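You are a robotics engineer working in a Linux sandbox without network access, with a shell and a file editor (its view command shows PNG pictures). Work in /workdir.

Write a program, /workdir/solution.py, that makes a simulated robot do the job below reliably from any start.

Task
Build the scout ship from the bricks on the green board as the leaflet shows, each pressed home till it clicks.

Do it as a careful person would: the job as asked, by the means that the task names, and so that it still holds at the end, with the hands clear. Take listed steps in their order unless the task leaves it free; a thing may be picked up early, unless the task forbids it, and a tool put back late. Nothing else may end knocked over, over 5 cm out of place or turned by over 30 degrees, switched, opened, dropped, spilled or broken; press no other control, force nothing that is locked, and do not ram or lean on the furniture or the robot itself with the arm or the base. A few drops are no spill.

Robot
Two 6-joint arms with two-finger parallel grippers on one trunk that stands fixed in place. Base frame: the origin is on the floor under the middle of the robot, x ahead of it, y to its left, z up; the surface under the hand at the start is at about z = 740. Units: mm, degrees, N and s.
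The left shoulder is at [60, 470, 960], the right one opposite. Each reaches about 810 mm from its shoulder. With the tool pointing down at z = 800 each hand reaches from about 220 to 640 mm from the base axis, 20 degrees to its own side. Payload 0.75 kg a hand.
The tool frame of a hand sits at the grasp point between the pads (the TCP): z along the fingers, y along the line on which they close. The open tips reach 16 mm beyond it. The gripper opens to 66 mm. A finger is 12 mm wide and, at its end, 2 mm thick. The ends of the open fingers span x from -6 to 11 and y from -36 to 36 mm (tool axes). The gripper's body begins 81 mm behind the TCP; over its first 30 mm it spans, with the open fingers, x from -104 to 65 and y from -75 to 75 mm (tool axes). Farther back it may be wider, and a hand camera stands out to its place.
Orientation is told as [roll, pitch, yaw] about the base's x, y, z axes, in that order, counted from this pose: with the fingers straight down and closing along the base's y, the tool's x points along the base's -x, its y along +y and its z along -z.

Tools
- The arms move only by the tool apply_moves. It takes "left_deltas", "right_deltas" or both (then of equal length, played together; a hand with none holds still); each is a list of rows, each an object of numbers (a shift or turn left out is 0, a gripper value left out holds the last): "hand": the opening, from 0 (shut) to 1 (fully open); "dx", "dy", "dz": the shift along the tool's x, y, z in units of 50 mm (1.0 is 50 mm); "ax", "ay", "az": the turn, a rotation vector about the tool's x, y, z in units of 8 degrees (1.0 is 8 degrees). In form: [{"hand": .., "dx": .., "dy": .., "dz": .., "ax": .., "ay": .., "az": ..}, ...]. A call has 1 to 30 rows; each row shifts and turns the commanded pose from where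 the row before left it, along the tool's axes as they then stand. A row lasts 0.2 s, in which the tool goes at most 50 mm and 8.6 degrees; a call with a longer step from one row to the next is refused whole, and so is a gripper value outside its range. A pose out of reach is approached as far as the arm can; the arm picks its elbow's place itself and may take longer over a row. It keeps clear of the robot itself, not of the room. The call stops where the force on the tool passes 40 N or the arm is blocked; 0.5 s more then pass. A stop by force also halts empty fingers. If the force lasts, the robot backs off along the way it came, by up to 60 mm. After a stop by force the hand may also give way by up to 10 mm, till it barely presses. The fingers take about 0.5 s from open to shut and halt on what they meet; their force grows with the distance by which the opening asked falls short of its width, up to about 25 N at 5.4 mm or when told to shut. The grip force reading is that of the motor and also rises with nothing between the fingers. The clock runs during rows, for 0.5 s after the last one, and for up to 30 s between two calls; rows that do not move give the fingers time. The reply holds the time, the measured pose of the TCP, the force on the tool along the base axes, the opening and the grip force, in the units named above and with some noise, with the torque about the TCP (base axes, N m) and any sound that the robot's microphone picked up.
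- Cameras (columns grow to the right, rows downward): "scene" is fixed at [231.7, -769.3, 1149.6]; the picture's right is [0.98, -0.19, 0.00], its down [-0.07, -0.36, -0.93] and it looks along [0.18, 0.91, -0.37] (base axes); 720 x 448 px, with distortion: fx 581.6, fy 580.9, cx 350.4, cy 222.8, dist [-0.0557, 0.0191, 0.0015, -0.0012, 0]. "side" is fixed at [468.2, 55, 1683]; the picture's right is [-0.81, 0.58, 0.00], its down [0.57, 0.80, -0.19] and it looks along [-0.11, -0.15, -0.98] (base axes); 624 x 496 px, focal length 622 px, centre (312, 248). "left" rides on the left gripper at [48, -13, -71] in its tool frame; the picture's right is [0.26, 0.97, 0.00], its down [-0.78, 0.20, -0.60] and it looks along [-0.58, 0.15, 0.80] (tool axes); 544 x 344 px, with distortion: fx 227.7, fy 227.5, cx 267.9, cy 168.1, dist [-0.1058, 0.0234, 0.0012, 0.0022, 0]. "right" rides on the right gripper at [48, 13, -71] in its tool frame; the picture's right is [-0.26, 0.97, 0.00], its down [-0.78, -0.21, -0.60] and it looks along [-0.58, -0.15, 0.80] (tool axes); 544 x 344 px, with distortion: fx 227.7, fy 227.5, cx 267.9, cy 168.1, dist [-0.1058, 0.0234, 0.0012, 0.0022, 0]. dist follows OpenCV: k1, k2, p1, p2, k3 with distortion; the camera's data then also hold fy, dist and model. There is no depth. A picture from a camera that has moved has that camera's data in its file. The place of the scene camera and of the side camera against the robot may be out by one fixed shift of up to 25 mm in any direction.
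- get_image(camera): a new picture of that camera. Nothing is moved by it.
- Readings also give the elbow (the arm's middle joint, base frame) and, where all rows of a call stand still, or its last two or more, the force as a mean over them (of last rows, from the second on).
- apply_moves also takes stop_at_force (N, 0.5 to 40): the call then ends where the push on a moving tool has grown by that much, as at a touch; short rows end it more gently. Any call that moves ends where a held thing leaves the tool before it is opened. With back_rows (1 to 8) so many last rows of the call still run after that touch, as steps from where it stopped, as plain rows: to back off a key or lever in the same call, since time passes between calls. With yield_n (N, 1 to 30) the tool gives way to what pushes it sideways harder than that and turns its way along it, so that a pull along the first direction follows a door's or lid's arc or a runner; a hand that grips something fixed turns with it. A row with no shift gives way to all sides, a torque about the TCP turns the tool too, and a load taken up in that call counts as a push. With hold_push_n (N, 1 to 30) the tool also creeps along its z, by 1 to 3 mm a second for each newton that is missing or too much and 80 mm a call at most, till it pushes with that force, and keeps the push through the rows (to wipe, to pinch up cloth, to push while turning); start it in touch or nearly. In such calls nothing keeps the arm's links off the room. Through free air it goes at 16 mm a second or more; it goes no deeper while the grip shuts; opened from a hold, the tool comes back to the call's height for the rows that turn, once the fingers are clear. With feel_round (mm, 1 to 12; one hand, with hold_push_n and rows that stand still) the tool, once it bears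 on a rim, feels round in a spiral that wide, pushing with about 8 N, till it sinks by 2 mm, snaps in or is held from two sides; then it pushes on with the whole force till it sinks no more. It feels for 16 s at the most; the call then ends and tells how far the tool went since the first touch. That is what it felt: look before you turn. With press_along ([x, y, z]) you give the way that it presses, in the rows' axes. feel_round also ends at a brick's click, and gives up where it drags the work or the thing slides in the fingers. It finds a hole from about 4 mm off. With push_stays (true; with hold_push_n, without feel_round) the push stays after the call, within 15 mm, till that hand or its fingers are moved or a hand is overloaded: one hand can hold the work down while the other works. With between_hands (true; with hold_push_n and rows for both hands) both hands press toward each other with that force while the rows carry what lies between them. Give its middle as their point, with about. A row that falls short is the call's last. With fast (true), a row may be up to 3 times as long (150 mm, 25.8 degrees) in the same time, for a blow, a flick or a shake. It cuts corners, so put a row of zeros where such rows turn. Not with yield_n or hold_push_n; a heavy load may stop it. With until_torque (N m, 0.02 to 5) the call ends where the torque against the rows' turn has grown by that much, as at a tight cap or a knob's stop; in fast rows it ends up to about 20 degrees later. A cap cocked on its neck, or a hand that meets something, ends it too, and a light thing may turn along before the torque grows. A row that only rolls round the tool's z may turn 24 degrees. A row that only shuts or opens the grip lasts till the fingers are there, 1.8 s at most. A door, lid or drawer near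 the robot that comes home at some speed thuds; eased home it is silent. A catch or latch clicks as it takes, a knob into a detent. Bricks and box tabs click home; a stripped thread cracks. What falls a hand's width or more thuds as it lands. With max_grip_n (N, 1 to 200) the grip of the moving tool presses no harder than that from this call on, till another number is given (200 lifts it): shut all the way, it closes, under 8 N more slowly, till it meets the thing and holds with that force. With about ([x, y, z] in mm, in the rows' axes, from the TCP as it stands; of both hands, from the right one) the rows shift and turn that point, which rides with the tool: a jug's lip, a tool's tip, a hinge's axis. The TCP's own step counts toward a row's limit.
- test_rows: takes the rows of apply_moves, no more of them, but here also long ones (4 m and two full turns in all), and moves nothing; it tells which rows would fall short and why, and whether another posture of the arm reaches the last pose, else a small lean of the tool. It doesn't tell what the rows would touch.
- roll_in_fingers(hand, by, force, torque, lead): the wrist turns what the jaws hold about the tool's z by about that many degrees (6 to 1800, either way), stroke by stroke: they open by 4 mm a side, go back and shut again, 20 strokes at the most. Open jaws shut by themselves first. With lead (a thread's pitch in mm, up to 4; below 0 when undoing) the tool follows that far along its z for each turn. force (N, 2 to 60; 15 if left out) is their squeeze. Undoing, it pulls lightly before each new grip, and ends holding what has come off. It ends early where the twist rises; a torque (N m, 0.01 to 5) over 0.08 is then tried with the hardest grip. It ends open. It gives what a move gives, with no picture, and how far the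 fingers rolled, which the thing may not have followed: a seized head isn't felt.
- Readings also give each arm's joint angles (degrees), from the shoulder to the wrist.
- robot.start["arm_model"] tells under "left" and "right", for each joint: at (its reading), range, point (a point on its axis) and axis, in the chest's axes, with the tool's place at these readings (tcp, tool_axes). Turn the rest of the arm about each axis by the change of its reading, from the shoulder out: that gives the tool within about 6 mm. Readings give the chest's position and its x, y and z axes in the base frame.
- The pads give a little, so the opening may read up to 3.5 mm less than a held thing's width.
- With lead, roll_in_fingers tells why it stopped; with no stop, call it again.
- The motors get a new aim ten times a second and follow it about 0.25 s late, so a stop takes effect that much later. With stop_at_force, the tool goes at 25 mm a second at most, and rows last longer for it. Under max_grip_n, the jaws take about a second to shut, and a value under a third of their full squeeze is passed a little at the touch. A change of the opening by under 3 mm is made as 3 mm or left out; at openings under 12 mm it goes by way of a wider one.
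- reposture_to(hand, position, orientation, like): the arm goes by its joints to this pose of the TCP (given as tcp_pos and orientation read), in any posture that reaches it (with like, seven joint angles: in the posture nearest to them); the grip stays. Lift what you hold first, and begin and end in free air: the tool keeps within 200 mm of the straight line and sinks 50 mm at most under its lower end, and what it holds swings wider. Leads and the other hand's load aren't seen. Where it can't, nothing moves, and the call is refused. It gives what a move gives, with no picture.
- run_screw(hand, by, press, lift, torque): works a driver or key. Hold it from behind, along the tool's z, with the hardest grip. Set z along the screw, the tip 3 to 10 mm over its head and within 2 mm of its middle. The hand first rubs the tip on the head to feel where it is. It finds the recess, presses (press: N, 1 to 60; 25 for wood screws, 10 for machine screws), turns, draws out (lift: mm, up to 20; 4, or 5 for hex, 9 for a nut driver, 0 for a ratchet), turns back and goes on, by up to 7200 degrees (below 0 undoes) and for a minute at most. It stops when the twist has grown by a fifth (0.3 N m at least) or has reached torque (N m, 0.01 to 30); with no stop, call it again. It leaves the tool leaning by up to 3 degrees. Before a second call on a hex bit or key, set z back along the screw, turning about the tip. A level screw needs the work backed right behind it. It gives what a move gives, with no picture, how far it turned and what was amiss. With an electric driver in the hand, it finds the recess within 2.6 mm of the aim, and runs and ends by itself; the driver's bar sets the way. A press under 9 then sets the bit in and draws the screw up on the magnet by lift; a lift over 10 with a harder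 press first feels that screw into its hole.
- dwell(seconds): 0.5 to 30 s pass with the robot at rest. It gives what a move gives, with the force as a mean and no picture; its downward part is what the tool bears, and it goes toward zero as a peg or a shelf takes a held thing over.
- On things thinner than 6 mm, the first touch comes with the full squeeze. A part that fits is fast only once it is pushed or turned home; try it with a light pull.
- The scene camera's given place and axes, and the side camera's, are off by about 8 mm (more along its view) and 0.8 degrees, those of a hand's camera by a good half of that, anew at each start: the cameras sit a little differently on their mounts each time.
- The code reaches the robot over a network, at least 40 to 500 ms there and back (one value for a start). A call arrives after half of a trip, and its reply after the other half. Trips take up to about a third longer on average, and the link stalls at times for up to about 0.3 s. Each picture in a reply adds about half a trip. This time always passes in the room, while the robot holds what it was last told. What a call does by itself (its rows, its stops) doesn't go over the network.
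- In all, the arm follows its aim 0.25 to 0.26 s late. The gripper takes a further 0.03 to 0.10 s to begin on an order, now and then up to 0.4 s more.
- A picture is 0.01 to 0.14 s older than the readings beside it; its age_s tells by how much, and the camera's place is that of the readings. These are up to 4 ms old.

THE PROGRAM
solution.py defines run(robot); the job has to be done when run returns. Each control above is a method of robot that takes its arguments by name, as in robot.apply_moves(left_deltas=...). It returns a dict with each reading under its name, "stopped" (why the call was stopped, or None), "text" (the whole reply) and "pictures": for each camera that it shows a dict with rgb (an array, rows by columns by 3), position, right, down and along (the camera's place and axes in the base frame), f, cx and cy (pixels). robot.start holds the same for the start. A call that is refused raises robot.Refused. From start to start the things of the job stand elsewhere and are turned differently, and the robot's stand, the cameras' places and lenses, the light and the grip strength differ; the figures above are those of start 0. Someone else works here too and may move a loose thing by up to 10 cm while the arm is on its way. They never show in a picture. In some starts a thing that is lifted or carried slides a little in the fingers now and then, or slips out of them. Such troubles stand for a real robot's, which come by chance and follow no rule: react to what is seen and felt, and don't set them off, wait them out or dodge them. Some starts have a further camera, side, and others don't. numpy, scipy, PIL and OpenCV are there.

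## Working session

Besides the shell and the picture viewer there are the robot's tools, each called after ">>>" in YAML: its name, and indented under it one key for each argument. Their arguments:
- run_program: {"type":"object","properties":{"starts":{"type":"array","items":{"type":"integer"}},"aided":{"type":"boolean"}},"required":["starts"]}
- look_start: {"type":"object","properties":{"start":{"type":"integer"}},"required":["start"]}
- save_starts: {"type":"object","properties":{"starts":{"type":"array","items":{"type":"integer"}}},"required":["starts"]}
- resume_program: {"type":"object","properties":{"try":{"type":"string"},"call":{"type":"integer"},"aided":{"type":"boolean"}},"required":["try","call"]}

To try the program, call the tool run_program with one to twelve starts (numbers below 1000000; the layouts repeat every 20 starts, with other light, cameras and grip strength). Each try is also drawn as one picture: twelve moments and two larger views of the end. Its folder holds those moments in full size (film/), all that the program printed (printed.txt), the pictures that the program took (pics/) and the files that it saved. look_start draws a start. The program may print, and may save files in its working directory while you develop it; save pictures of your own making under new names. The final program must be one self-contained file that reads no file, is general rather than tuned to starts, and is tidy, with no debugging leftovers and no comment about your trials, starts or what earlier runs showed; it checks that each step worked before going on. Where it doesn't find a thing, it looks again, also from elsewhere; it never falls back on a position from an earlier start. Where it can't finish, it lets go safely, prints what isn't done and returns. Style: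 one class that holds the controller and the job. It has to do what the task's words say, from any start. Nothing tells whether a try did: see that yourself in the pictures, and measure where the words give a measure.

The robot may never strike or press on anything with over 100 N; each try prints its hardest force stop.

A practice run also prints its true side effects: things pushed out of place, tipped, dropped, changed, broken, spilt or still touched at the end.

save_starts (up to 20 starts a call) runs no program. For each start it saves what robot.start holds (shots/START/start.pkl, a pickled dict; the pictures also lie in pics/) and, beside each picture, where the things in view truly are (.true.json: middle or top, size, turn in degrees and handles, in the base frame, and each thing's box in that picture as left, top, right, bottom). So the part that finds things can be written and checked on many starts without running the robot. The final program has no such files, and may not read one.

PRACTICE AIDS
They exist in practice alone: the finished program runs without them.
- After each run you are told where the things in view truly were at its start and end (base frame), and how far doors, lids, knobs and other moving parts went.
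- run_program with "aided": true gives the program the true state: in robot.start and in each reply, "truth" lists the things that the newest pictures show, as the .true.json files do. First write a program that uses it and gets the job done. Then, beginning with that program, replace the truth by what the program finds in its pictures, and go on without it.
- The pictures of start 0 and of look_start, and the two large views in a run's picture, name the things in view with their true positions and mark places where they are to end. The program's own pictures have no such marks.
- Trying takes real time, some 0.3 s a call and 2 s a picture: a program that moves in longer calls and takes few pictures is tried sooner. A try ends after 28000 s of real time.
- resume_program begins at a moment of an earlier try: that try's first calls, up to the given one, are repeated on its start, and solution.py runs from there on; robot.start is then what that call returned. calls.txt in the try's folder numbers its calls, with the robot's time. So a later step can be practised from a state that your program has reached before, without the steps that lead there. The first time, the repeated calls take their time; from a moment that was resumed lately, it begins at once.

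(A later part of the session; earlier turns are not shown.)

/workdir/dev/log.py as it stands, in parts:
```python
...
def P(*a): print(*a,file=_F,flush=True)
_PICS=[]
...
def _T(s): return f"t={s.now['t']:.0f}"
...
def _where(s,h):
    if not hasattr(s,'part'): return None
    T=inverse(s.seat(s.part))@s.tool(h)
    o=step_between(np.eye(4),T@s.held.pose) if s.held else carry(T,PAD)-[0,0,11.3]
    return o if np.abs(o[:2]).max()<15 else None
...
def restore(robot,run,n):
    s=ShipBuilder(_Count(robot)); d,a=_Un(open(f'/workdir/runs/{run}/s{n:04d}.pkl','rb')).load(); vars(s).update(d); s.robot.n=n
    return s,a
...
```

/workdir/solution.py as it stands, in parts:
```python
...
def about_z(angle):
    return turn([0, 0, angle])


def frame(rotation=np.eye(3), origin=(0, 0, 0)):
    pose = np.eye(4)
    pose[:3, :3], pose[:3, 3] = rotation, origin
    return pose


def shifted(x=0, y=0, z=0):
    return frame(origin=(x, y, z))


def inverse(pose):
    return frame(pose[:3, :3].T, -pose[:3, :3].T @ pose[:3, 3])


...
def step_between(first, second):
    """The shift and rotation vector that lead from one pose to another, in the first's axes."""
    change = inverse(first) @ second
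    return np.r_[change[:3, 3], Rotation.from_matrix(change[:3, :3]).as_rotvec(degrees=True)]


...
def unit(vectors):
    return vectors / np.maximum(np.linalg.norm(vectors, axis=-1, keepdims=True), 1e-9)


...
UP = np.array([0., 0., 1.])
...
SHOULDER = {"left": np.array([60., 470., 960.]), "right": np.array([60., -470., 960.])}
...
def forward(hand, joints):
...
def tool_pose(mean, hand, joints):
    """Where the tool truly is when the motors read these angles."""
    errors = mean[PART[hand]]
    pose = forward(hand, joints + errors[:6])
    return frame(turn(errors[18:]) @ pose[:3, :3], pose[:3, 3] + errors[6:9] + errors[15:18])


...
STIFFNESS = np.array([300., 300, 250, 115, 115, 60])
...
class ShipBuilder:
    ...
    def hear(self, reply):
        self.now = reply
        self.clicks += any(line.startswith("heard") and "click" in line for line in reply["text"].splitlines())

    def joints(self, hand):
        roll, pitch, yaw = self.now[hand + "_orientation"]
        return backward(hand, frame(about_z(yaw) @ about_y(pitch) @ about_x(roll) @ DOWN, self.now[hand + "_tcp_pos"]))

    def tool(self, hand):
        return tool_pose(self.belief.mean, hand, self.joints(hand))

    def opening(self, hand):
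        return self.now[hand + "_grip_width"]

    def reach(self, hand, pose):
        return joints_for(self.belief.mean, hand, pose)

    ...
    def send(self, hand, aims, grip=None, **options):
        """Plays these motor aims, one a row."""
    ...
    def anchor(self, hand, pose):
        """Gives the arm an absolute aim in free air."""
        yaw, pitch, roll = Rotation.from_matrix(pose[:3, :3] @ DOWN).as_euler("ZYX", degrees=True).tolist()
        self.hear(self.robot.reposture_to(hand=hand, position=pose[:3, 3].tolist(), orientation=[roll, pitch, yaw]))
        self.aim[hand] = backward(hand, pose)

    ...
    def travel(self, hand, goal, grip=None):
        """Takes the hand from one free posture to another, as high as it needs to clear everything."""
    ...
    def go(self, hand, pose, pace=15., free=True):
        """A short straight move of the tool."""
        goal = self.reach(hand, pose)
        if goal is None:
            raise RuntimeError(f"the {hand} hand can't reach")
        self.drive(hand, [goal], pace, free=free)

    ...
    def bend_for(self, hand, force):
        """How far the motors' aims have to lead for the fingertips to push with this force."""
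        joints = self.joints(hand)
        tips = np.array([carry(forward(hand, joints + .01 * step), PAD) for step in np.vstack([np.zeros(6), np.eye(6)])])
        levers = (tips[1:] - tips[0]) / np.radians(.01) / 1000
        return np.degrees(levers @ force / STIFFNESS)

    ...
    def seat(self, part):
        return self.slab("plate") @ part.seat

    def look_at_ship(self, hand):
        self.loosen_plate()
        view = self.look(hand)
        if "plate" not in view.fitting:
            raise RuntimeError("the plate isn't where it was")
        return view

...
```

```bash
cd /workdir && cat runs/021_start0/o.txt | cut -c1-120 | grep -v "^  view" | head -120
```

```text
      seen [-3.03  0.55 28.21  0.2   0.14  0.11]
#### F 7 (0, 2.5)
      t=71 [-0.22  1.66 11.1  -0.02 -0.04  0.16] [-0.1, -0.8, 0.6] 14.7
      seen [-0.39  1.65 11.11 -0.04 -0.13  0.13]
      t=72 [-0.37  1.49  4.79 -0.05 -0.13  0.12] [-0.2, 0.0, 0.7] 14.7
      t=73 [-0.32  2.44  4.01  0.05 -0.02  0.12] [-1.6, -2.2, -0.4] 14.7
      t=74 [ 0.19  2.38  1.11  0.04 -0.01  0.01] [-2.5, -3.0, 4.3] 14.7
      t=75 [ 0.7   2.12  1.   -0.07 -0.01 -0.19] [-1.7, -3.6, 12.3] 14.7
      t=76 [ 0.72  2.02  1.   -0.07 -0.01 -0.19] [-2.7, -3.7, 13.4] 14.7
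      t=77 [ 0.72  2.02  1.   -0.07 -0.01 -0.19] [-3.7, -4.6, 11.9] 14.7
      t=78 [ 0.68  2.02  1.02 -0.07  0.09 -0.19] [-3.9, -4.1, 11.0] 14.7
      seen [ 0.76  1.97  0.96 -0.08  0.03 -0.24]
      t=80 [ 0.87  1.88  0.86 -0.08  0.03 -0.24] [-3.5, -4.7, 11.1] 14.7
      t=80 [ 1.1   1.7   0.86 -0.08  0.03 -0.14] [-6.0, -5.0, 13.7] 14.7
      t=82 [ 1.21  1.62  0.76 -0.08  0.03 -0.14] [-4.5, -4.3, 12.8] 14.7
      seen [ 1.09  1.66  0.78 -0.08 -0.01 -0.14]
      t=83 [ 1.2   1.57  0.78 -0.08 -0.01 -0.14] [-4.2, -4.2, 12.6] 14.7
      t=84 [ 1.2   1.57  0.78 -0.08 -0.01 -0.14] [-3.9, -4.6, 12.2] 14.7
      t=85 [ 2.13  0.84  0.8   0.02 -0.01 -0.04] [-5.4, -4.9, 12.3] 14.7
      seen [ 2.11  0.88  0.82  0.   -0.03  0.03]
      t=86 [ 2.33  0.71  0.83  0.   -0.03  0.03] [-4.9, -4.8, 13.6] 14.7
      t=87 [ 2.33  0.71  0.83  0.   -0.03  0.03] [-3.6, -3.4, 12.4] 14.7
      t=88 [ 2.95 -0.11  0.83  0.01 -0.03  0.14] [-5.0, -4.5, 13.7] 14.7
      seen [ 2.88  0.18  0.86  0.02 -0.04  0.13]
      t=89 [ 2.88  0.18  0.86  0.02 -0.04  0.13] [-5.5, -3.6, 12.4] 14.7
      t=90 [ 2.89  0.08  0.86  0.02 -0.05  0.23] [-5.6, -4.2, 12.3] 14.7
      t=91 [ 3.02  0.02  0.87  0.13 -0.05  0.43] [-5.8, -4.7, 11.3] 14.7
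      seen [ 2.95  0.01  0.89  0.13 -0.04  0.37]
      t=92 [ 3.08 -0.18  0.89  0.13 -0.05  0.37] [-5.0, -4.2, 10.8] 14.7
      t=93 [ 3.56 -0.71  0.9   0.13 -0.05  0.38] [-3.9, -3.0, 11.6] 14.7
      t=94 [ 3.57 -0.8   0.9   0.13 -0.04  0.28] [-5.6, -3.2, 11.1] 14.7
      seen [ 3.49 -0.64  0.9   0.14 -0.04  0.36]
      t=96 [ 1.66 -0.2  16.73 -0.05 -0.04 -0.12] [1.4, 1.8, -2.4] 14.7
#### F 7 (2.5, 0)
      t=96 [ 1.52 -0.03 11.93  0.04  0.06  0.07] [-1.6, -2.3, 0.9] 14.7
      seen [ 1.4  -0.3  11.84  0.07  0.13  0.1 ]
      t=98 [3.24 0.04 5.95 0.16 0.23 0.2 ] [-2.2, -2.1, 1.0] 14.7
      t=98 [ 4.16 -0.92  8.06 -0.52 -0.57 -0.34] [2.1, 2.6, -1.3] 14.7
      t=99 [ 1.41  1.07  5.51  0.05  0.15 -0.21] [-2.2, -2.8, 0.5] 14.7
      t=100 [ 1.89  0.65  4.42  0.16  0.14 -0.01] [-2.4, -1.6, 0.3] 14.7
      t=101 [ 3.96 -0.8   5.66 -0.13 -0.17 -0.02] [-0.6, -0.4, -2.4] 14.7
      t=102 [ 5.15 -1.92  7.79 -0.3  -0.59  0.07] [1.1, 1.9, -2.6] 14.7
      t=103 [ 3.19 -1.73  1.1  -0.34 -0.27 -0.24] [-1.3, -1.0, 5.1] 14.7
      t=104 [ 3.3  -1.73  1.   -0.33 -0.28 -0.04] [1.0, 1.2, 12.5] 14.7
      t=105 [ 3.3  -1.73  0.9  -0.33 -0.27 -0.04] [2.4, 0.5, 13.7] 14.7
      t=106 [ 3.34 -1.72  0.88 -0.32 -0.38 -0.04] [1.6, 0.8, 14.5] 14.7
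      t=107 [ 3.24 -1.74  0.88 -0.32 -0.38 -0.04] [1.7, 2.1, 13.8] 14.7
      seen [ 3.48 -1.67  0.95 -0.34 -0.38 -0.16]
      t=108 [ 3.48 -1.67  0.95 -0.34 -0.38 -0.16] [1.9, 2.1, 15.1] 14.7
      t=109 [ 3.49 -1.61  0.93 -0.44 -0.48 -0.17] [2.3, 3.9, 14.1] 14.7
      t=110 [ 3.42 -1.54  0.91 -0.43 -0.59  0.03] [3.0, 4.3, 13.8] 14.7
      seen [ 3.5  -1.6   0.92 -0.44 -0.6   0.08]
      t=112 [ 3.5  -1.6   0.92 -0.44 -0.6   0.08] [3.2, 4.8, 12.6] 14.7
      t=112 [ 3.21 -1.44  0.9  -0.43 -0.7   0.07] [4.3, 5.2, 11.2] 14.7
      t=114 [ 3.1  -1.35  0.9  -0.43 -0.7   0.07] [3.5, 4.8, 10.5] 14.7
      seen [ 2.88 -1.31  0.89 -0.43 -0.68  0.11]
      t=115 [ 2.8  -1.27  0.96 -0.53 -0.78  0.1 ] [3.2, 6.6, 11.5] 14.7
      t=116 [ 2.7  -1.29  0.96 -0.53 -0.79  0.2 ] [2.8, 4.9, 12.2] 14.7
      t=117 [ 1.86 -1.    1.05 -0.53 -0.79  0.2 ] [3.7, 5.4, 11.5] 14.7
      seen [ 2.13 -0.92  1.02 -0.52 -0.79  0.16]
      t=118 [ 1.92 -0.85  1.02 -0.52 -0.79  0.16] [3.5, 6.3, 11.8] 14.7
      t=119 [ 1.71 -0.78  1.02 -0.52 -0.79  0.16] [4.2, 4.8, 12.4] 14.7
      t=120 [ 0.72 -0.07  0.52 -0.42 -0.78  0.16] [3.5, 5.8, 11.8] 14.7
      seen [ 0.99 -0.45  0.48 -0.45 -0.79  0.01]
      t=121 [ 0.89 -0.46  0.48 -0.45 -0.79  0.01] [3.6, 6.1, 12.1] 14.7
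      t=122 [ 0.85 -0.42  0.44 -0.54 -0.99 -0.  ] [3.9, 7.1, 10.9] 14.7
      t=123 [ 0.75 -0.43  0.44 -0.54 -0.99 -0.  ] [4.0, 6.7, 10.8] 14.7
      seen [ 1.   -0.49  0.41 -0.56 -0.99 -0.03]
      t=124 [-2.29 -4.16 14.42  0.01  0.21 -0.36] [0.0, -0.9, -2.7] 14.7
#### F 12 (0, -2.5)
      t=125 [ 0.78 -3.41 11.52 -0.17 -0.3   0.03] [-2.0, -1.6, 1.4] 14.7
      seen [-1.08 -2.01 11.55 -0.14 -0.3  -0.  ]
      t=126 [ 0.59 -2.8   3.91 -0.07  0.12 -0.1 ] [-1.4, -2.8, 0.7] 14.8
      t=127 [ 0.75 -3.03  4.68 -0.16  0.    0.09] [1.0, 1.5, -3.3] 14.7
      t=128 [ 1.3  -3.15  6.28 -0.15 -0.1   0.1 ] [2.2, 3.6, -1.0] 14.7
      t=129 [-1.   -1.86  1.65  0.33  0.22  0.01] [-1.9, -2.0, 0.8] 14.7
      t=130 [-0.24 -2.75  5.54  0.03  0.22 -0.1 ] [2.0, 1.4, -1.7] 14.7
      t=131 [ 1.29 -1.86  0.69  0.14 -0.08 -0.  ] [0.0, -0.7, 5.0] 14.7
      t=132 [ 1.41 -1.9   0.36  0.05 -0.18 -0.01] [1.1, -0.2, 17.4] 14.7
      t=133 [ 1.41 -1.9   0.36  0.05 -0.18 -0.01] [0.7, 1.0, 17.5] 14.7
      t=134 [ 1.41 -1.9   0.36  0.05 -0.18 -0.01] [1.9, -0.1, 17.3] 14.7
      t=135 [ 1.45 -1.89  0.34  0.05 -0.29 -0.01] [1.8, 1.3, 17.9] 14.7
      seen [ 0.91 -0.18  0.65  0.07 -0.17 -0.08]
      t=136 [ 0.89 -0.08  0.65  0.07 -0.17 -0.08] [2.0, 1.0, 17.1] 14.7
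      t=137 [ 0.88 -0.12  0.64 -0.03 -0.17 -0.18] [1.3, 2.0, 16.5] 14.7
      t=138 [ 0.88 -0.12  0.64 -0.03 -0.17 -0.18] [2.5, 1.2, 17.0] 14.7
      seen [ 0.86 -0.09  0.78 -0.   -0.11 -0.07]
      t=139 [ 0.84  0.01  0.78 -0.   -0.11 -0.07] [3.0, 2.1, 16.7] 14.7
      t=140 [ 0.86  0.06  0.75 -0.1  -0.21 -0.08] [3.3, 2.2, 16.2] 14.7
      t=141 [ 0.86  0.06  0.75 -0.1  -0.21 -0.08] [4.2, 2.0, 15.9] 14.7
      seen [ 0.82 -0.08  0.83 -0.08 -0.15 -0.08]
      t=142 [ 0.81  0.01  0.83 -0.08 -0.15 -0.08] [4.9, 2.8, 16.0] 14.7
      t=143 [ 0.53  0.18  0.77 -0.27 -0.36 -0.09] [5.7, 5.0, 13.2] 14.7
      t=144 [ 0.53  0.18  0.77 -0.27 -0.36 -0.09] [6.4, 4.3, 13.5] 14.7
      seen [ 0.8  -0.08  0.85 -0.26 -0.33 -0.07]
      t=146 [ 0.8   0.08  0.82 -0.37 -0.42 -0.18] [6.6, 5.5, 13.1] 14.7
      t=147 [ 0.69  0.17  0.82 -0.37 -0.42 -0.18] [6.4, 4.6, 13.5] 14.7
      t=148 [ 0.68  0.26  0.82 -0.37 -0.42 -0.18] [6.6, 4.9, 13.7] 14.7
      seen [ 0.79 -0.06  0.88 -0.37 -0.4  -0.09]
      t=149 [ 0.67  0.02  0.88 -0.37 -0.4  -0.09] [8.0, 5.1, 13.3] 14.7
      t=150 [ 0.59 -0.09  0.88 -0.37 -0.4  -0.09] [5.9, 5.8, 12.8] 14.7
      t=151 [ 0.57  0.02  0.88 -0.37 -0.4  -0.19] [6.8, 4.7, 12.7] 14.7
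      seen [ 0.77 -0.04  0.92 -0.37 -0.38 -0.08]
      t=152 [-0.97  0.38 14.26 -0.05 -0.09  0.16] [0.0, -0.2, -2.3] 14.7
#### F 3 (-2.5, 0)
      t=153 [-2.04 -0.28 10.66  0.14 -0.08 -0.13] [0.1, -0.6, 0.1] 14.7
      seen [-0.94 -1.68 10.55  0.17 -0.06 -0.  ]
      t=154 [-2.02 -0.51  5.1   0.05 -0.05 -0.12] [0.5, 0.2, 1.0] 14.7
      t=155 [-1.53 -0.16  7.04 -0.46 -0.15 -0.14] [2.3, 2.9, -2.3] 14.7
      t=156 [-2.49  0.02  5.46 -0.15 -0.16  0.07] [-1.7, -1.3, 1.2] 14.7
      t=157 [-2.8   0.13  1.08  0.05 -0.05 -0.03] [-3.1, -3.6, 5.1] 14.7
      t=159 [-2.64  0.1   1.07  0.16 -0.15 -0.03] [-2.1, -1.5, 5.1] 14.7
      t=160 [-2.65  0.05  1.1   0.25 -0.04 -0.02] [-3.6, -3.1, 8.0] 14.7
      t=161 [-2.54 -0.04  1.1   0.26 -0.04 -0.02] [-2.7, -3.3, 6.5] 14.7
      t=162 [-2.53  0.01  1.12  0.36 -0.04 -0.01] [-2.8, -4.2, 6.2] 14.7
      seen [ 0.77 -0.12  1.    0.35 -0.04 -0.09]
      t=163 [ 0.77 -0.12  1.    0.35 -0.04 -0.09] [-3.1, -3.7, 7.1] 14.7
      t=164 [ 0.81 -0.17  0.94  0.44  0.17 -0.08] [-3.6, -5.0, 7.5] 14.7
      t=165 [ 0.88 -0.26  0.96  0.43  0.27 -0.08] [-5.6, -6.5, 8.8] 14.7
      seen [ 0.77 -0.1   0.93  0.45  0.27 -0.1 ]
```

```bash
cd /workdir && sed -n 1255,1300p runs/010_start0/solution.py; cat runs/010_start0/printed.txt runs/010_start0/o.txt 2>/dev/null| cut -c1-300 | grep -v "^right_\|^left_\|^chest\|^stops" | tail -40
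```

```text
_wrap('check_grip',lambda s,r,v:P('  grip',round(r),step_between(frame(DOWN),s.held.pose),s.opening(s.held.hand)))
def sound(s): return [l for l in s.now['text'].split('\n') if ':' not in l or l.split(':')[0] not in s.now]
def run(robot):
    s=ShipBuilder(robot)
    try: exp(s)
    except Exception: P(traceback.format_exc()); print('EXC')
    pickle.dump((s.belief,s.aim,s.sag,s.mat,s.views_taken,s.loose,s.built,s.held),open('state.pkl','wb'))
def exp(s):
    s.get_bearings(); s.survey()
    for b in s.loose: P(b.colour,b.centre,round(b.distance))
    h=s.nearer_hand(s.slab('plate')[:3,3])
    for b in sorted([b for b in s.loose if b.colour=='white'],key=lambda b:b.centre[1]):
        if s.inspect(b,h) and b.shape is SHAPES['2x4']: break
    seat=shifted(-16,0,0); O=[]
    for g in upright_grips(b.shape,0):
        for a in(0,180):
            c=g.cost+strain(s.reach(h,b.pose@g.pose))+strain(s.reach(h,s.slab('plate')@seat@frame(about_z(a))@g.pose)); O.append((c,g,a))
    c,g,a=min(O,key=lambda o:o[0]); g.opening=30; seat=seat@frame(about_z(a))
    s.take(b,h,g); P('held',step_between(frame(DOWN),s.held.pose),s.opening(h),sound(s))
    goal=lambda x=0,y=0,z=0: s.slab('plate')@seat@shifted(x,y,z)@inverse(s.held.pose)
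    off=lambda: step_between(s.slab('plate')@seat,s.tool(h)@s.held.pose)
    s.travel(h,s.reach(h,goal(z=30))); s.go(h,goal(z=14),5)
    s.check_grip(s.look(h)); P('off',off())
    s.settle(h,goal(z=6),.5,8); P('off',off())
    s.check_grip(s.look(h)); P('off',off())
    for z in(3.5,1.5,0,-1.5,-3):
        s.go(h,goal(z=z),3,free=z>2); P(z,'off',off(),s.now[h+'_contact_force'],sound(s))
    s.check_grip(s.look(h)); P('off',off())
    s.now=s.robot.apply_moves(**{h+'_deltas':[dict(dz=0)]*5},hold_push_n=20,feel_round=2); P('feel',off(),s.now['text'])
    s.check_grip(s.look(h)); P('off',off())
white [ 388.36 -606.22  752.  ] 394
white [ 383.82 -565.71  752.  ] 362
white [ 404.9 -555.7  752. ] 359
white [ 436.27 -591.14  752.  ] 395
  view 13 t=50 r {'b': (0, 0), 'p': (0, 0)} [ 430.17 -107.5   -90.06  360.91 -109.17   81.79] 19
  view 14 t=51 r {'b': (0, 0), 'p': (0, 0)} [ 430.17 -107.5   -90.06  360.91 -109.17   81.79] 18
  view 15 t=53 r {'b': (0, 1), 'p': (0, 0)} [ 430.17 -107.5   -90.06  360.91 -109.17   81.79] 17
  view 16 t=54 r {'b': (0, 1), 'p': (0, 0)} [ 430.17 -107.5   -90.06  360.91 -109.17   81.79] 15
  view 17 t=56 r {'b': (0, 0), 'p': (0, 0)} [ 430.17 -107.5   -90.06  360.91 -109.17   81.79] 16
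  view 18 t=56 r {'b': (0, 0), 'p': (0, 0)} [ 430.17 -107.5   -90.06  360.91 -109.17   81.79] 15
  view 19 t=59 r {'b': (0, 0), 'p': (0, 0)} [ 430.17 -107.5   -90.06  360.91 -109.17   81.79] 16
  view 20 t=60 r {'b': (0, 0), 'p': (0, 0)} [ 430.17 -107.5   -90.06  360.91 -109.17   81.79] 17
  view 21 t=62 r {'b': (7, 7), 'p': (0, 0)} [ 429.74 -107.91  -90.1   360.53 -109.38   81.74] 20
  view 22 t=65 r {'b': (54, 55), 'p': (33, 37)} [ 429.6  -107.92  -90.12  360.43 -109.39   81.74] 18
  view 23 t=68 r {'b': (100, 105), 'p': (45, 60)} [ 429.56 -108.03  -90.13  360.36 -109.69   81.85] 20
  fit white [ 392.56 -219.38  752.97] (71, 354, True, 0, -153)
  fit black [ 444.81 -222.96  752.9 ] (40, 148, True, 0, 120)
  view 24 t=73 r {'b': (47, 52), 'p': (35, 53)} [ 429.21 -108.29  -90.18  360.03 -110.01   81.83] 20
held [ -2.9    0.   -18.01  -0.37  -0.   180.  ] 15.1 []
  view 25 t=84 r {'b': (38, 41), 'p': (56, 66)} [ 428.7  -108.43  -90.26  359.63 -109.67   81.65] 21
  grip 350 [ -3.51   0.02 -17.75  -0.52   0.   179.99] 15.1
off [-0.13  0.   14.8  -0.19 -0.14 -0.06]
off [-0.36  0.25  6.54  0.28  0.38  0.25]
  view 26 t=90 r {'b': (38, 40), 'p': (51, 60)} [ 428.64 -108.47  -90.26  359.63 -109.76   81.66] 22
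  grip 347 [ -3.63   0.05 -17.53  -0.63   0.16 179.98] 15.1
off [-0.11  0.29  7.03  0.37  0.36  0.17]
3.5 off [ 1.02 -0.58  3.58 -0.01 -0.14 -0.06] [0.3, 0.5, 2.4] []
1.5 off [ 0.46 -0.31  2.06 -0.12 -0.14 -0.07] [-0.2, 0.6, 3.3] []
0 off [ 1.21 -0.72  1.87 -0.12 -0.14 -0.17] [-2.5, -1.6, 6.5] []
-1.5 off [ 2.47 -1.24  1.75 -0.31 -0.45 -0.08] [0.8, -0.5, 11.4] []
-3 off [ 2.47 -1.24  1.75 -0.31 -0.45 -0.18] [-1.6, -2.1, 12.9] []
  view 27 t=95 r {'b': (39, 41), 'p': (57, 64)} [ 428.6  -108.47  -90.27  359.69 -109.57   81.59] 22
  grip 333 [ -1.53   0.03 -16.49   9.22   0.16 179.68] 15.1
off [ 0.   -1.09  2.83 -0.31 -6.77 -0.17]
feel [-1.61  0.2   2.61 -0.49 -6.84 -1.07] t: 112.4
right joints allow a turn about the tool's z of: [30.0, -320.0]
the right tool went since the first touch: [-1.7, -1.3, -0.1]
  view 28 t=112 r {'b': (38, 39), 'p': (54, 60)} [ 428.55 -108.48  -90.27  359.98 -109.29   81.51] 22
  grip 325 [ -3.66   0.12 -16.75  -3.01   0.64 179.94] 15.1
off [ 0.04  0.49  2.42 -0.12  0.95 -0.98]
```

```bash
cd /workdir && cat > dev/x4.py <<'E'
def run(robot):
    s,(part,)=restore(robot,'020_start0',45); _PICS.extend([0]*100)
    try:
        held=s.held; h=held.hand
        above=lambda x,y,z: s.seat(part)@shifted(x,y,z)@inverse(held.pose)
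        s.travel(h,s.reach(h,above(0,0,30))); s.look_at_ship(h)
        for R,F,start in TRIALS:
            P('#### R,F',R,F,start)
            s.go(h,above(*start,12),5); s.look_at_ship(h); s.go(h,above(*start,5),3); s.go(h,above(*start,.5),2,False)
            s.look_at_ship(h)
            s.hear(s.robot.apply_moves(**{h+'_deltas':[dict(dz=0)]*5},hold_push_n=F,feel_round=R)); P(_T(s),_where(s,h),s.now[h+'_contact_force'])
            s.look_at_ship(h)
            s.aim[h]=s.joints(h)
            s.go(h,above(0,0,14),5,False); s.look_at_ship(h)
            s.anchor(h,forward(h,s.joints(h)))
    except Exception: P(traceback.format_exc())
E
(cat src/*.py dev/log.py dev/x4.py; echo "TRIALS=[(3,15,(2,1.5)),(3,15,(-1,1)),(4,15,(0,-1.5))]") > solution.py
```

```text
(no output)
```

>>> resume_program:
  try: "020_start0"
  call: 45

```text
start 0: the program ran to its end; ended at 115 s after 21 calls; force stops 0; side effects: scout is still touched; picture: runs/022_start0/film.png
truly, at the start (base frame, mm): grey base plate middle [361.0, -111.0, 750.0], turned 82.0 degrees; white two-by-four brick middle [393.0, -221.0, 754.0], turned 28.0 degrees; yellow two-by-two brick middle [310.0, 10.0, 748.0], turned 104.0 degrees; orange two-by-two sloped brick middle [352.0, -30.0, 754.0], turned -169.0 degrees; blue two-by-two sloped brick middle [415.0, 157.0, 746.0], turned 103.0 degrees; blue two-by-two sloped brick middle [389.0, -29.0, 754.0], turned 103.0 degrees; white two-by-three brick middle [400.0, 8.0, 754.0], turned -159.0 degrees; black two-by-two sloped brick middle [445.0, -225.0, 754.0], turned 122.0 degrees; red two-by-two sloped brick middle [467.0, -61.0, 754.0], turned 83.0 degrees; purple two-by-two brick middle [356.0, 41.0, 754.0],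 turned -86.0 degrees; building board middle [430.0, -110.0, 744.0], turned -90.0 degrees; scout ship leaflet middle [708.0, -94.0, 873.0], turned -92.0 degrees
truly, at the end (base frame, mm): grey base plate middle [364.0, -107.0, 765.0], turned 82.0 degrees; white two-by-four brick middle [361.0, -123.0, 772.0], turned 82.0 degrees; yellow two-by-two brick middle [310.0, 10.0, 748.0], turned 104.0 degrees; orange two-by-two sloped brick middle [352.0, -30.0, 754.0], turned -169.0 degrees; blue two-by-two sloped brick middle [415.0, 157.0, 746.0], turned 103.0 degrees; blue two-by-two sloped brick middle [389.0, -29.0, 754.0], turned 103.0 degrees; white two-by-three brick middle [400.0, 8.0, 754.0], turned -159.0 degrees; black two-by-two sloped brick middle [445.0, -225.0, 754.0], turned 122.0 degrees; red two-by-two sloped brick middle [467.0, -61.0, 754.0], turned 83.0 degrees; building board middle [430.0, -110.0, 744.0], turned -90.0 degrees; purple two-by-two brick middle [356.0, 41.0, 754.0], turned -86.0 degrees; scout ship leaflet middle [708.0, -94.0, 873.0], turned -92.0 degrees
```

```bash
cd /workdir && cat runs/022_start0/o.txt | cut -c1-250 | grep -v "^  view" | head -120
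```

```text
      seen [-3.07  0.93 28.28  0.2   0.15  0.09]
#### R,F 3 15 (2, 1.5)
      t=71 [ 0.95  1.95 10.58  0.26  0.38  0.07] [-1.3, -1.4, -0.1] 14.7
      seen [ 1.12  1.78 10.57  0.23  0.34  0.1 ]
      t=72 [ 2.83  1.07  5.21 -0.15 -0.37  0.07] [0.8, -0.2, 1.1] 14.7
      t=74 [ 2.62  1.17  1.01 -0.28 -0.16 -0.14] [-2.5, -1.9, 3.4] 14.7
      seen [ 2.67  1.02  1.07 -0.3  -0.23 -0.15]
    t=91 ['the right tool went since the first touch: [0.5, 0.1, -0.1]']
t=91 [ 3.19  0.35  0.89 -0.77 -1.04 -0.38] [0.9, 2.9, 11.4]
      seen [ 1.02  0.6   0.85 -0.77 -1.05 -0.21]
      t=92 [-2.31 -1.67 14.39 -0.16 -0.18  0.46] [-0.1, 0.2, -1.8] 14.7
      seen [-2.67 -1.38 14.33 -0.13 -0.13  0.47]
#### R,F 3 15 (-1, 1)
      t=94 [-1.67  0.25 10.84  0.05 -0.1  -0.03] [-1.6, -2.2, 1.0] 14.7
      seen [-1.38  0.02 10.87  0.02 -0.1   0.04]
      t=95 [ 0.29 -0.25  4.93 -0.08 -0.2   0.03] [-1.6, -1.5, 0.7] 14.7
      t=96 [-0.05 -0.63  1.28 -0.29 -0.3   0.01] [0.9, 1.1, 1.3] 14.7
      seen [-0.18 -0.49  1.26 -0.27 -0.29  0.01]
    t=114 ['the right tool went since the first touch: [0.5, -0.4, -0.7]']
t=114 [ 0.05 -1.45  0.17 -0.49 -0.09  0.01] [-3.3, -5.4, 12.6]
      seen [ 0.97 -0.4   0.29 -0.48 -0.07 -0.07]
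      t=115 [ 3.75 -0.95 14.65 -0.34 -0.29  0.06] [-0.7, 0.4, -2.6] 14.7
Traceback (most recent call last):
  File "solution.py", line 1698, in run
    s.go(h,above(0,0,14),5,False); s.look_at_ship(h)
                                   ~~~~~~~~~~~~~~^^^
  File "solution.py", line 1616, in g
    r=f(s,*a,**k); after(s,r,*a,**k); return r
  File "solution.py", line 1480, in look_at_ship
    raise RuntimeError("the plate isn't where it was")
RuntimeError: the plate isn't where it was
```

```bash
cd /workdir && cat > dev/x5.py <<'E'
STIFFNESS[0]=50
def run(robot):
    s,(part,)=restore(robot,'020_start0',45); _PICS.extend([0]*100)
    global _sent
    try:
        held=s.held; h=held.hand
        above=lambda x,y,z: s.seat(part)@shifted(x,y,z)@frame(about_z(12))@inverse(held.pose)
        s.travel(h,s.reach(h,above(0,0,30))); s.look_at_ship(h)
        s.go(h,above(0,0,12),5); s.go(h,above(0,0,5),3); s.go(h,above(0,0,.5),2,False)
        del s.part
        out=unit((s.tool(h)[:3,3]-SHOULDER[h])*[1,1,0]); axes=np.array([out,np.cross(UP,out)])
        a0=s.aim[h]; q0=s.joints(h); pos=lambda: (s.tool(h)@held.pose)[:3,3]
        p0=pos(); rng=np.random.default_rng(1)
        for N in (0,2,5):
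          F=np.zeros(2)
          for leg in range(5):
            tgt=rng.uniform(-1.5,1.5,2); goal=above(*tgt,0); gp=(goal@held.pose)[:3,3]
            dq=s.reach(h,shifted(*(gp-p0)*[1,1,0])@tool_pose(s.belief.mean,h,q0))-q0
            P('### N',N,'leg',axes@(gp-pos())); last=pos()
            for i in range(14):
                e=axes@(gp-pos()); d=np.linalg.norm(e)
                if d<.3: break
                F=np.where(F*e<0,.3*F,F)+np.array([.9,.35])*e/max(d,.6)
                s.send(h,[a0+dq+s.bend_for(h,F@axes-N*UP)])
                f=np.array(s.now[h+'_contact_force'])
                P('  ',i,axes@(gp-pos()),'z',round(pos()[2]-p0[2],2),'F',F,'read',axes@f,f[2],step_between(goal,s.tool(h))[3:])
        P('slip test')
        a=s.aim[h]
        for N in (5,10,14,18,22,26,30,34):
            s.send(h,[a+s.bend_for(h,-N*UP)]*2); P(N,round(pos()[2]-p0[2],2),s.now[h+'_contact_force'],s.opening(h))
        s.look_at_ship(h)
    except Exception: P(traceback.format_exc())
E
(cat src/*.py dev/log.py dev/x5.py) > solution.py
```

```text
(no output)
```

>>> resume_program:
  try: "020_start0"
  call: 45

```text
start 0: the program ran to its end; ended at 202 s after 165 calls; force stops 0; side effects: scout is still touched; picture: runs/023_start0/film.png
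truly, at the start (base frame, mm): grey base plate middle [361.0, -111.0, 750.0], turned 82.0 degrees; white two-by-four brick middle [393.0, -221.0, 754.0], turned 28.0 degrees; yellow two-by-two brick middle [310.0, 10.0, 748.0], turned 104.0 degrees; orange two-by-two sloped brick middle [352.0, -30.0, 754.0], turned -169.0 degrees; blue two-by-two sloped brick middle [415.0, 157.0, 746.0], turned 103.0 degrees; blue two-by-two sloped brick middle [389.0, -29.0, 754.0], turned 103.0 degrees; white two-by-three brick middle [400.0, 8.0, 754.0], turned -159.0 degrees; black two-by-two sloped brick middle [445.0, -225.0, 754.0], turned 122.0 degrees; red two-by-two sloped brick middle [467.0, -61.0, 754.0], turned 83.0 degrees; purple two-by-two brick middle [356.0, 41.0, 754.0], turned -86.0 degrees; building board middle [430.0, -110.0, 744.0], turned -90.0 degrees; scout ship leaflet middle [708.0, -94.0, 873.0], turned -92.0 degrees
truly, at the end (base frame, mm): grey base plate middle [362.0, -110.0, 750.0], turned 82.0 degrees; white two-by-four brick middle [357.0, -128.0, 758.0], turned 94.0 degrees; yellow two-by-two brick middle [310.0, 9.0, 748.0], turned 102.0 degrees; orange two-by-two sloped brick middle [352.0, -30.0, 754.0], turned -169.0 degrees; blue two-by-two sloped brick middle [415.0, 157.0, 746.0], turned 103.0 degrees; blue two-by-two sloped brick middle [389.0, -29.0, 754.0], turned 103.0 degrees; white two-by-three brick middle [400.0, 8.0, 754.0], turned -159.0 degrees; black two-by-two sloped brick middle [445.0, -225.0, 754.0], turned 122.0 degrees; red two-by-two sloped brick middle [467.0, -61.0, 754.0], turned 83.0 degrees; building board middle [430.0, -110.0, 744.0], turned -90.0 degrees; purple two-by-two brick middle [356.0, 40.0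, 754.0], turned -86.0 degrees; scout ship leaflet middle [708.0, -94.0, 873.0], turned -92.0 degrees
```

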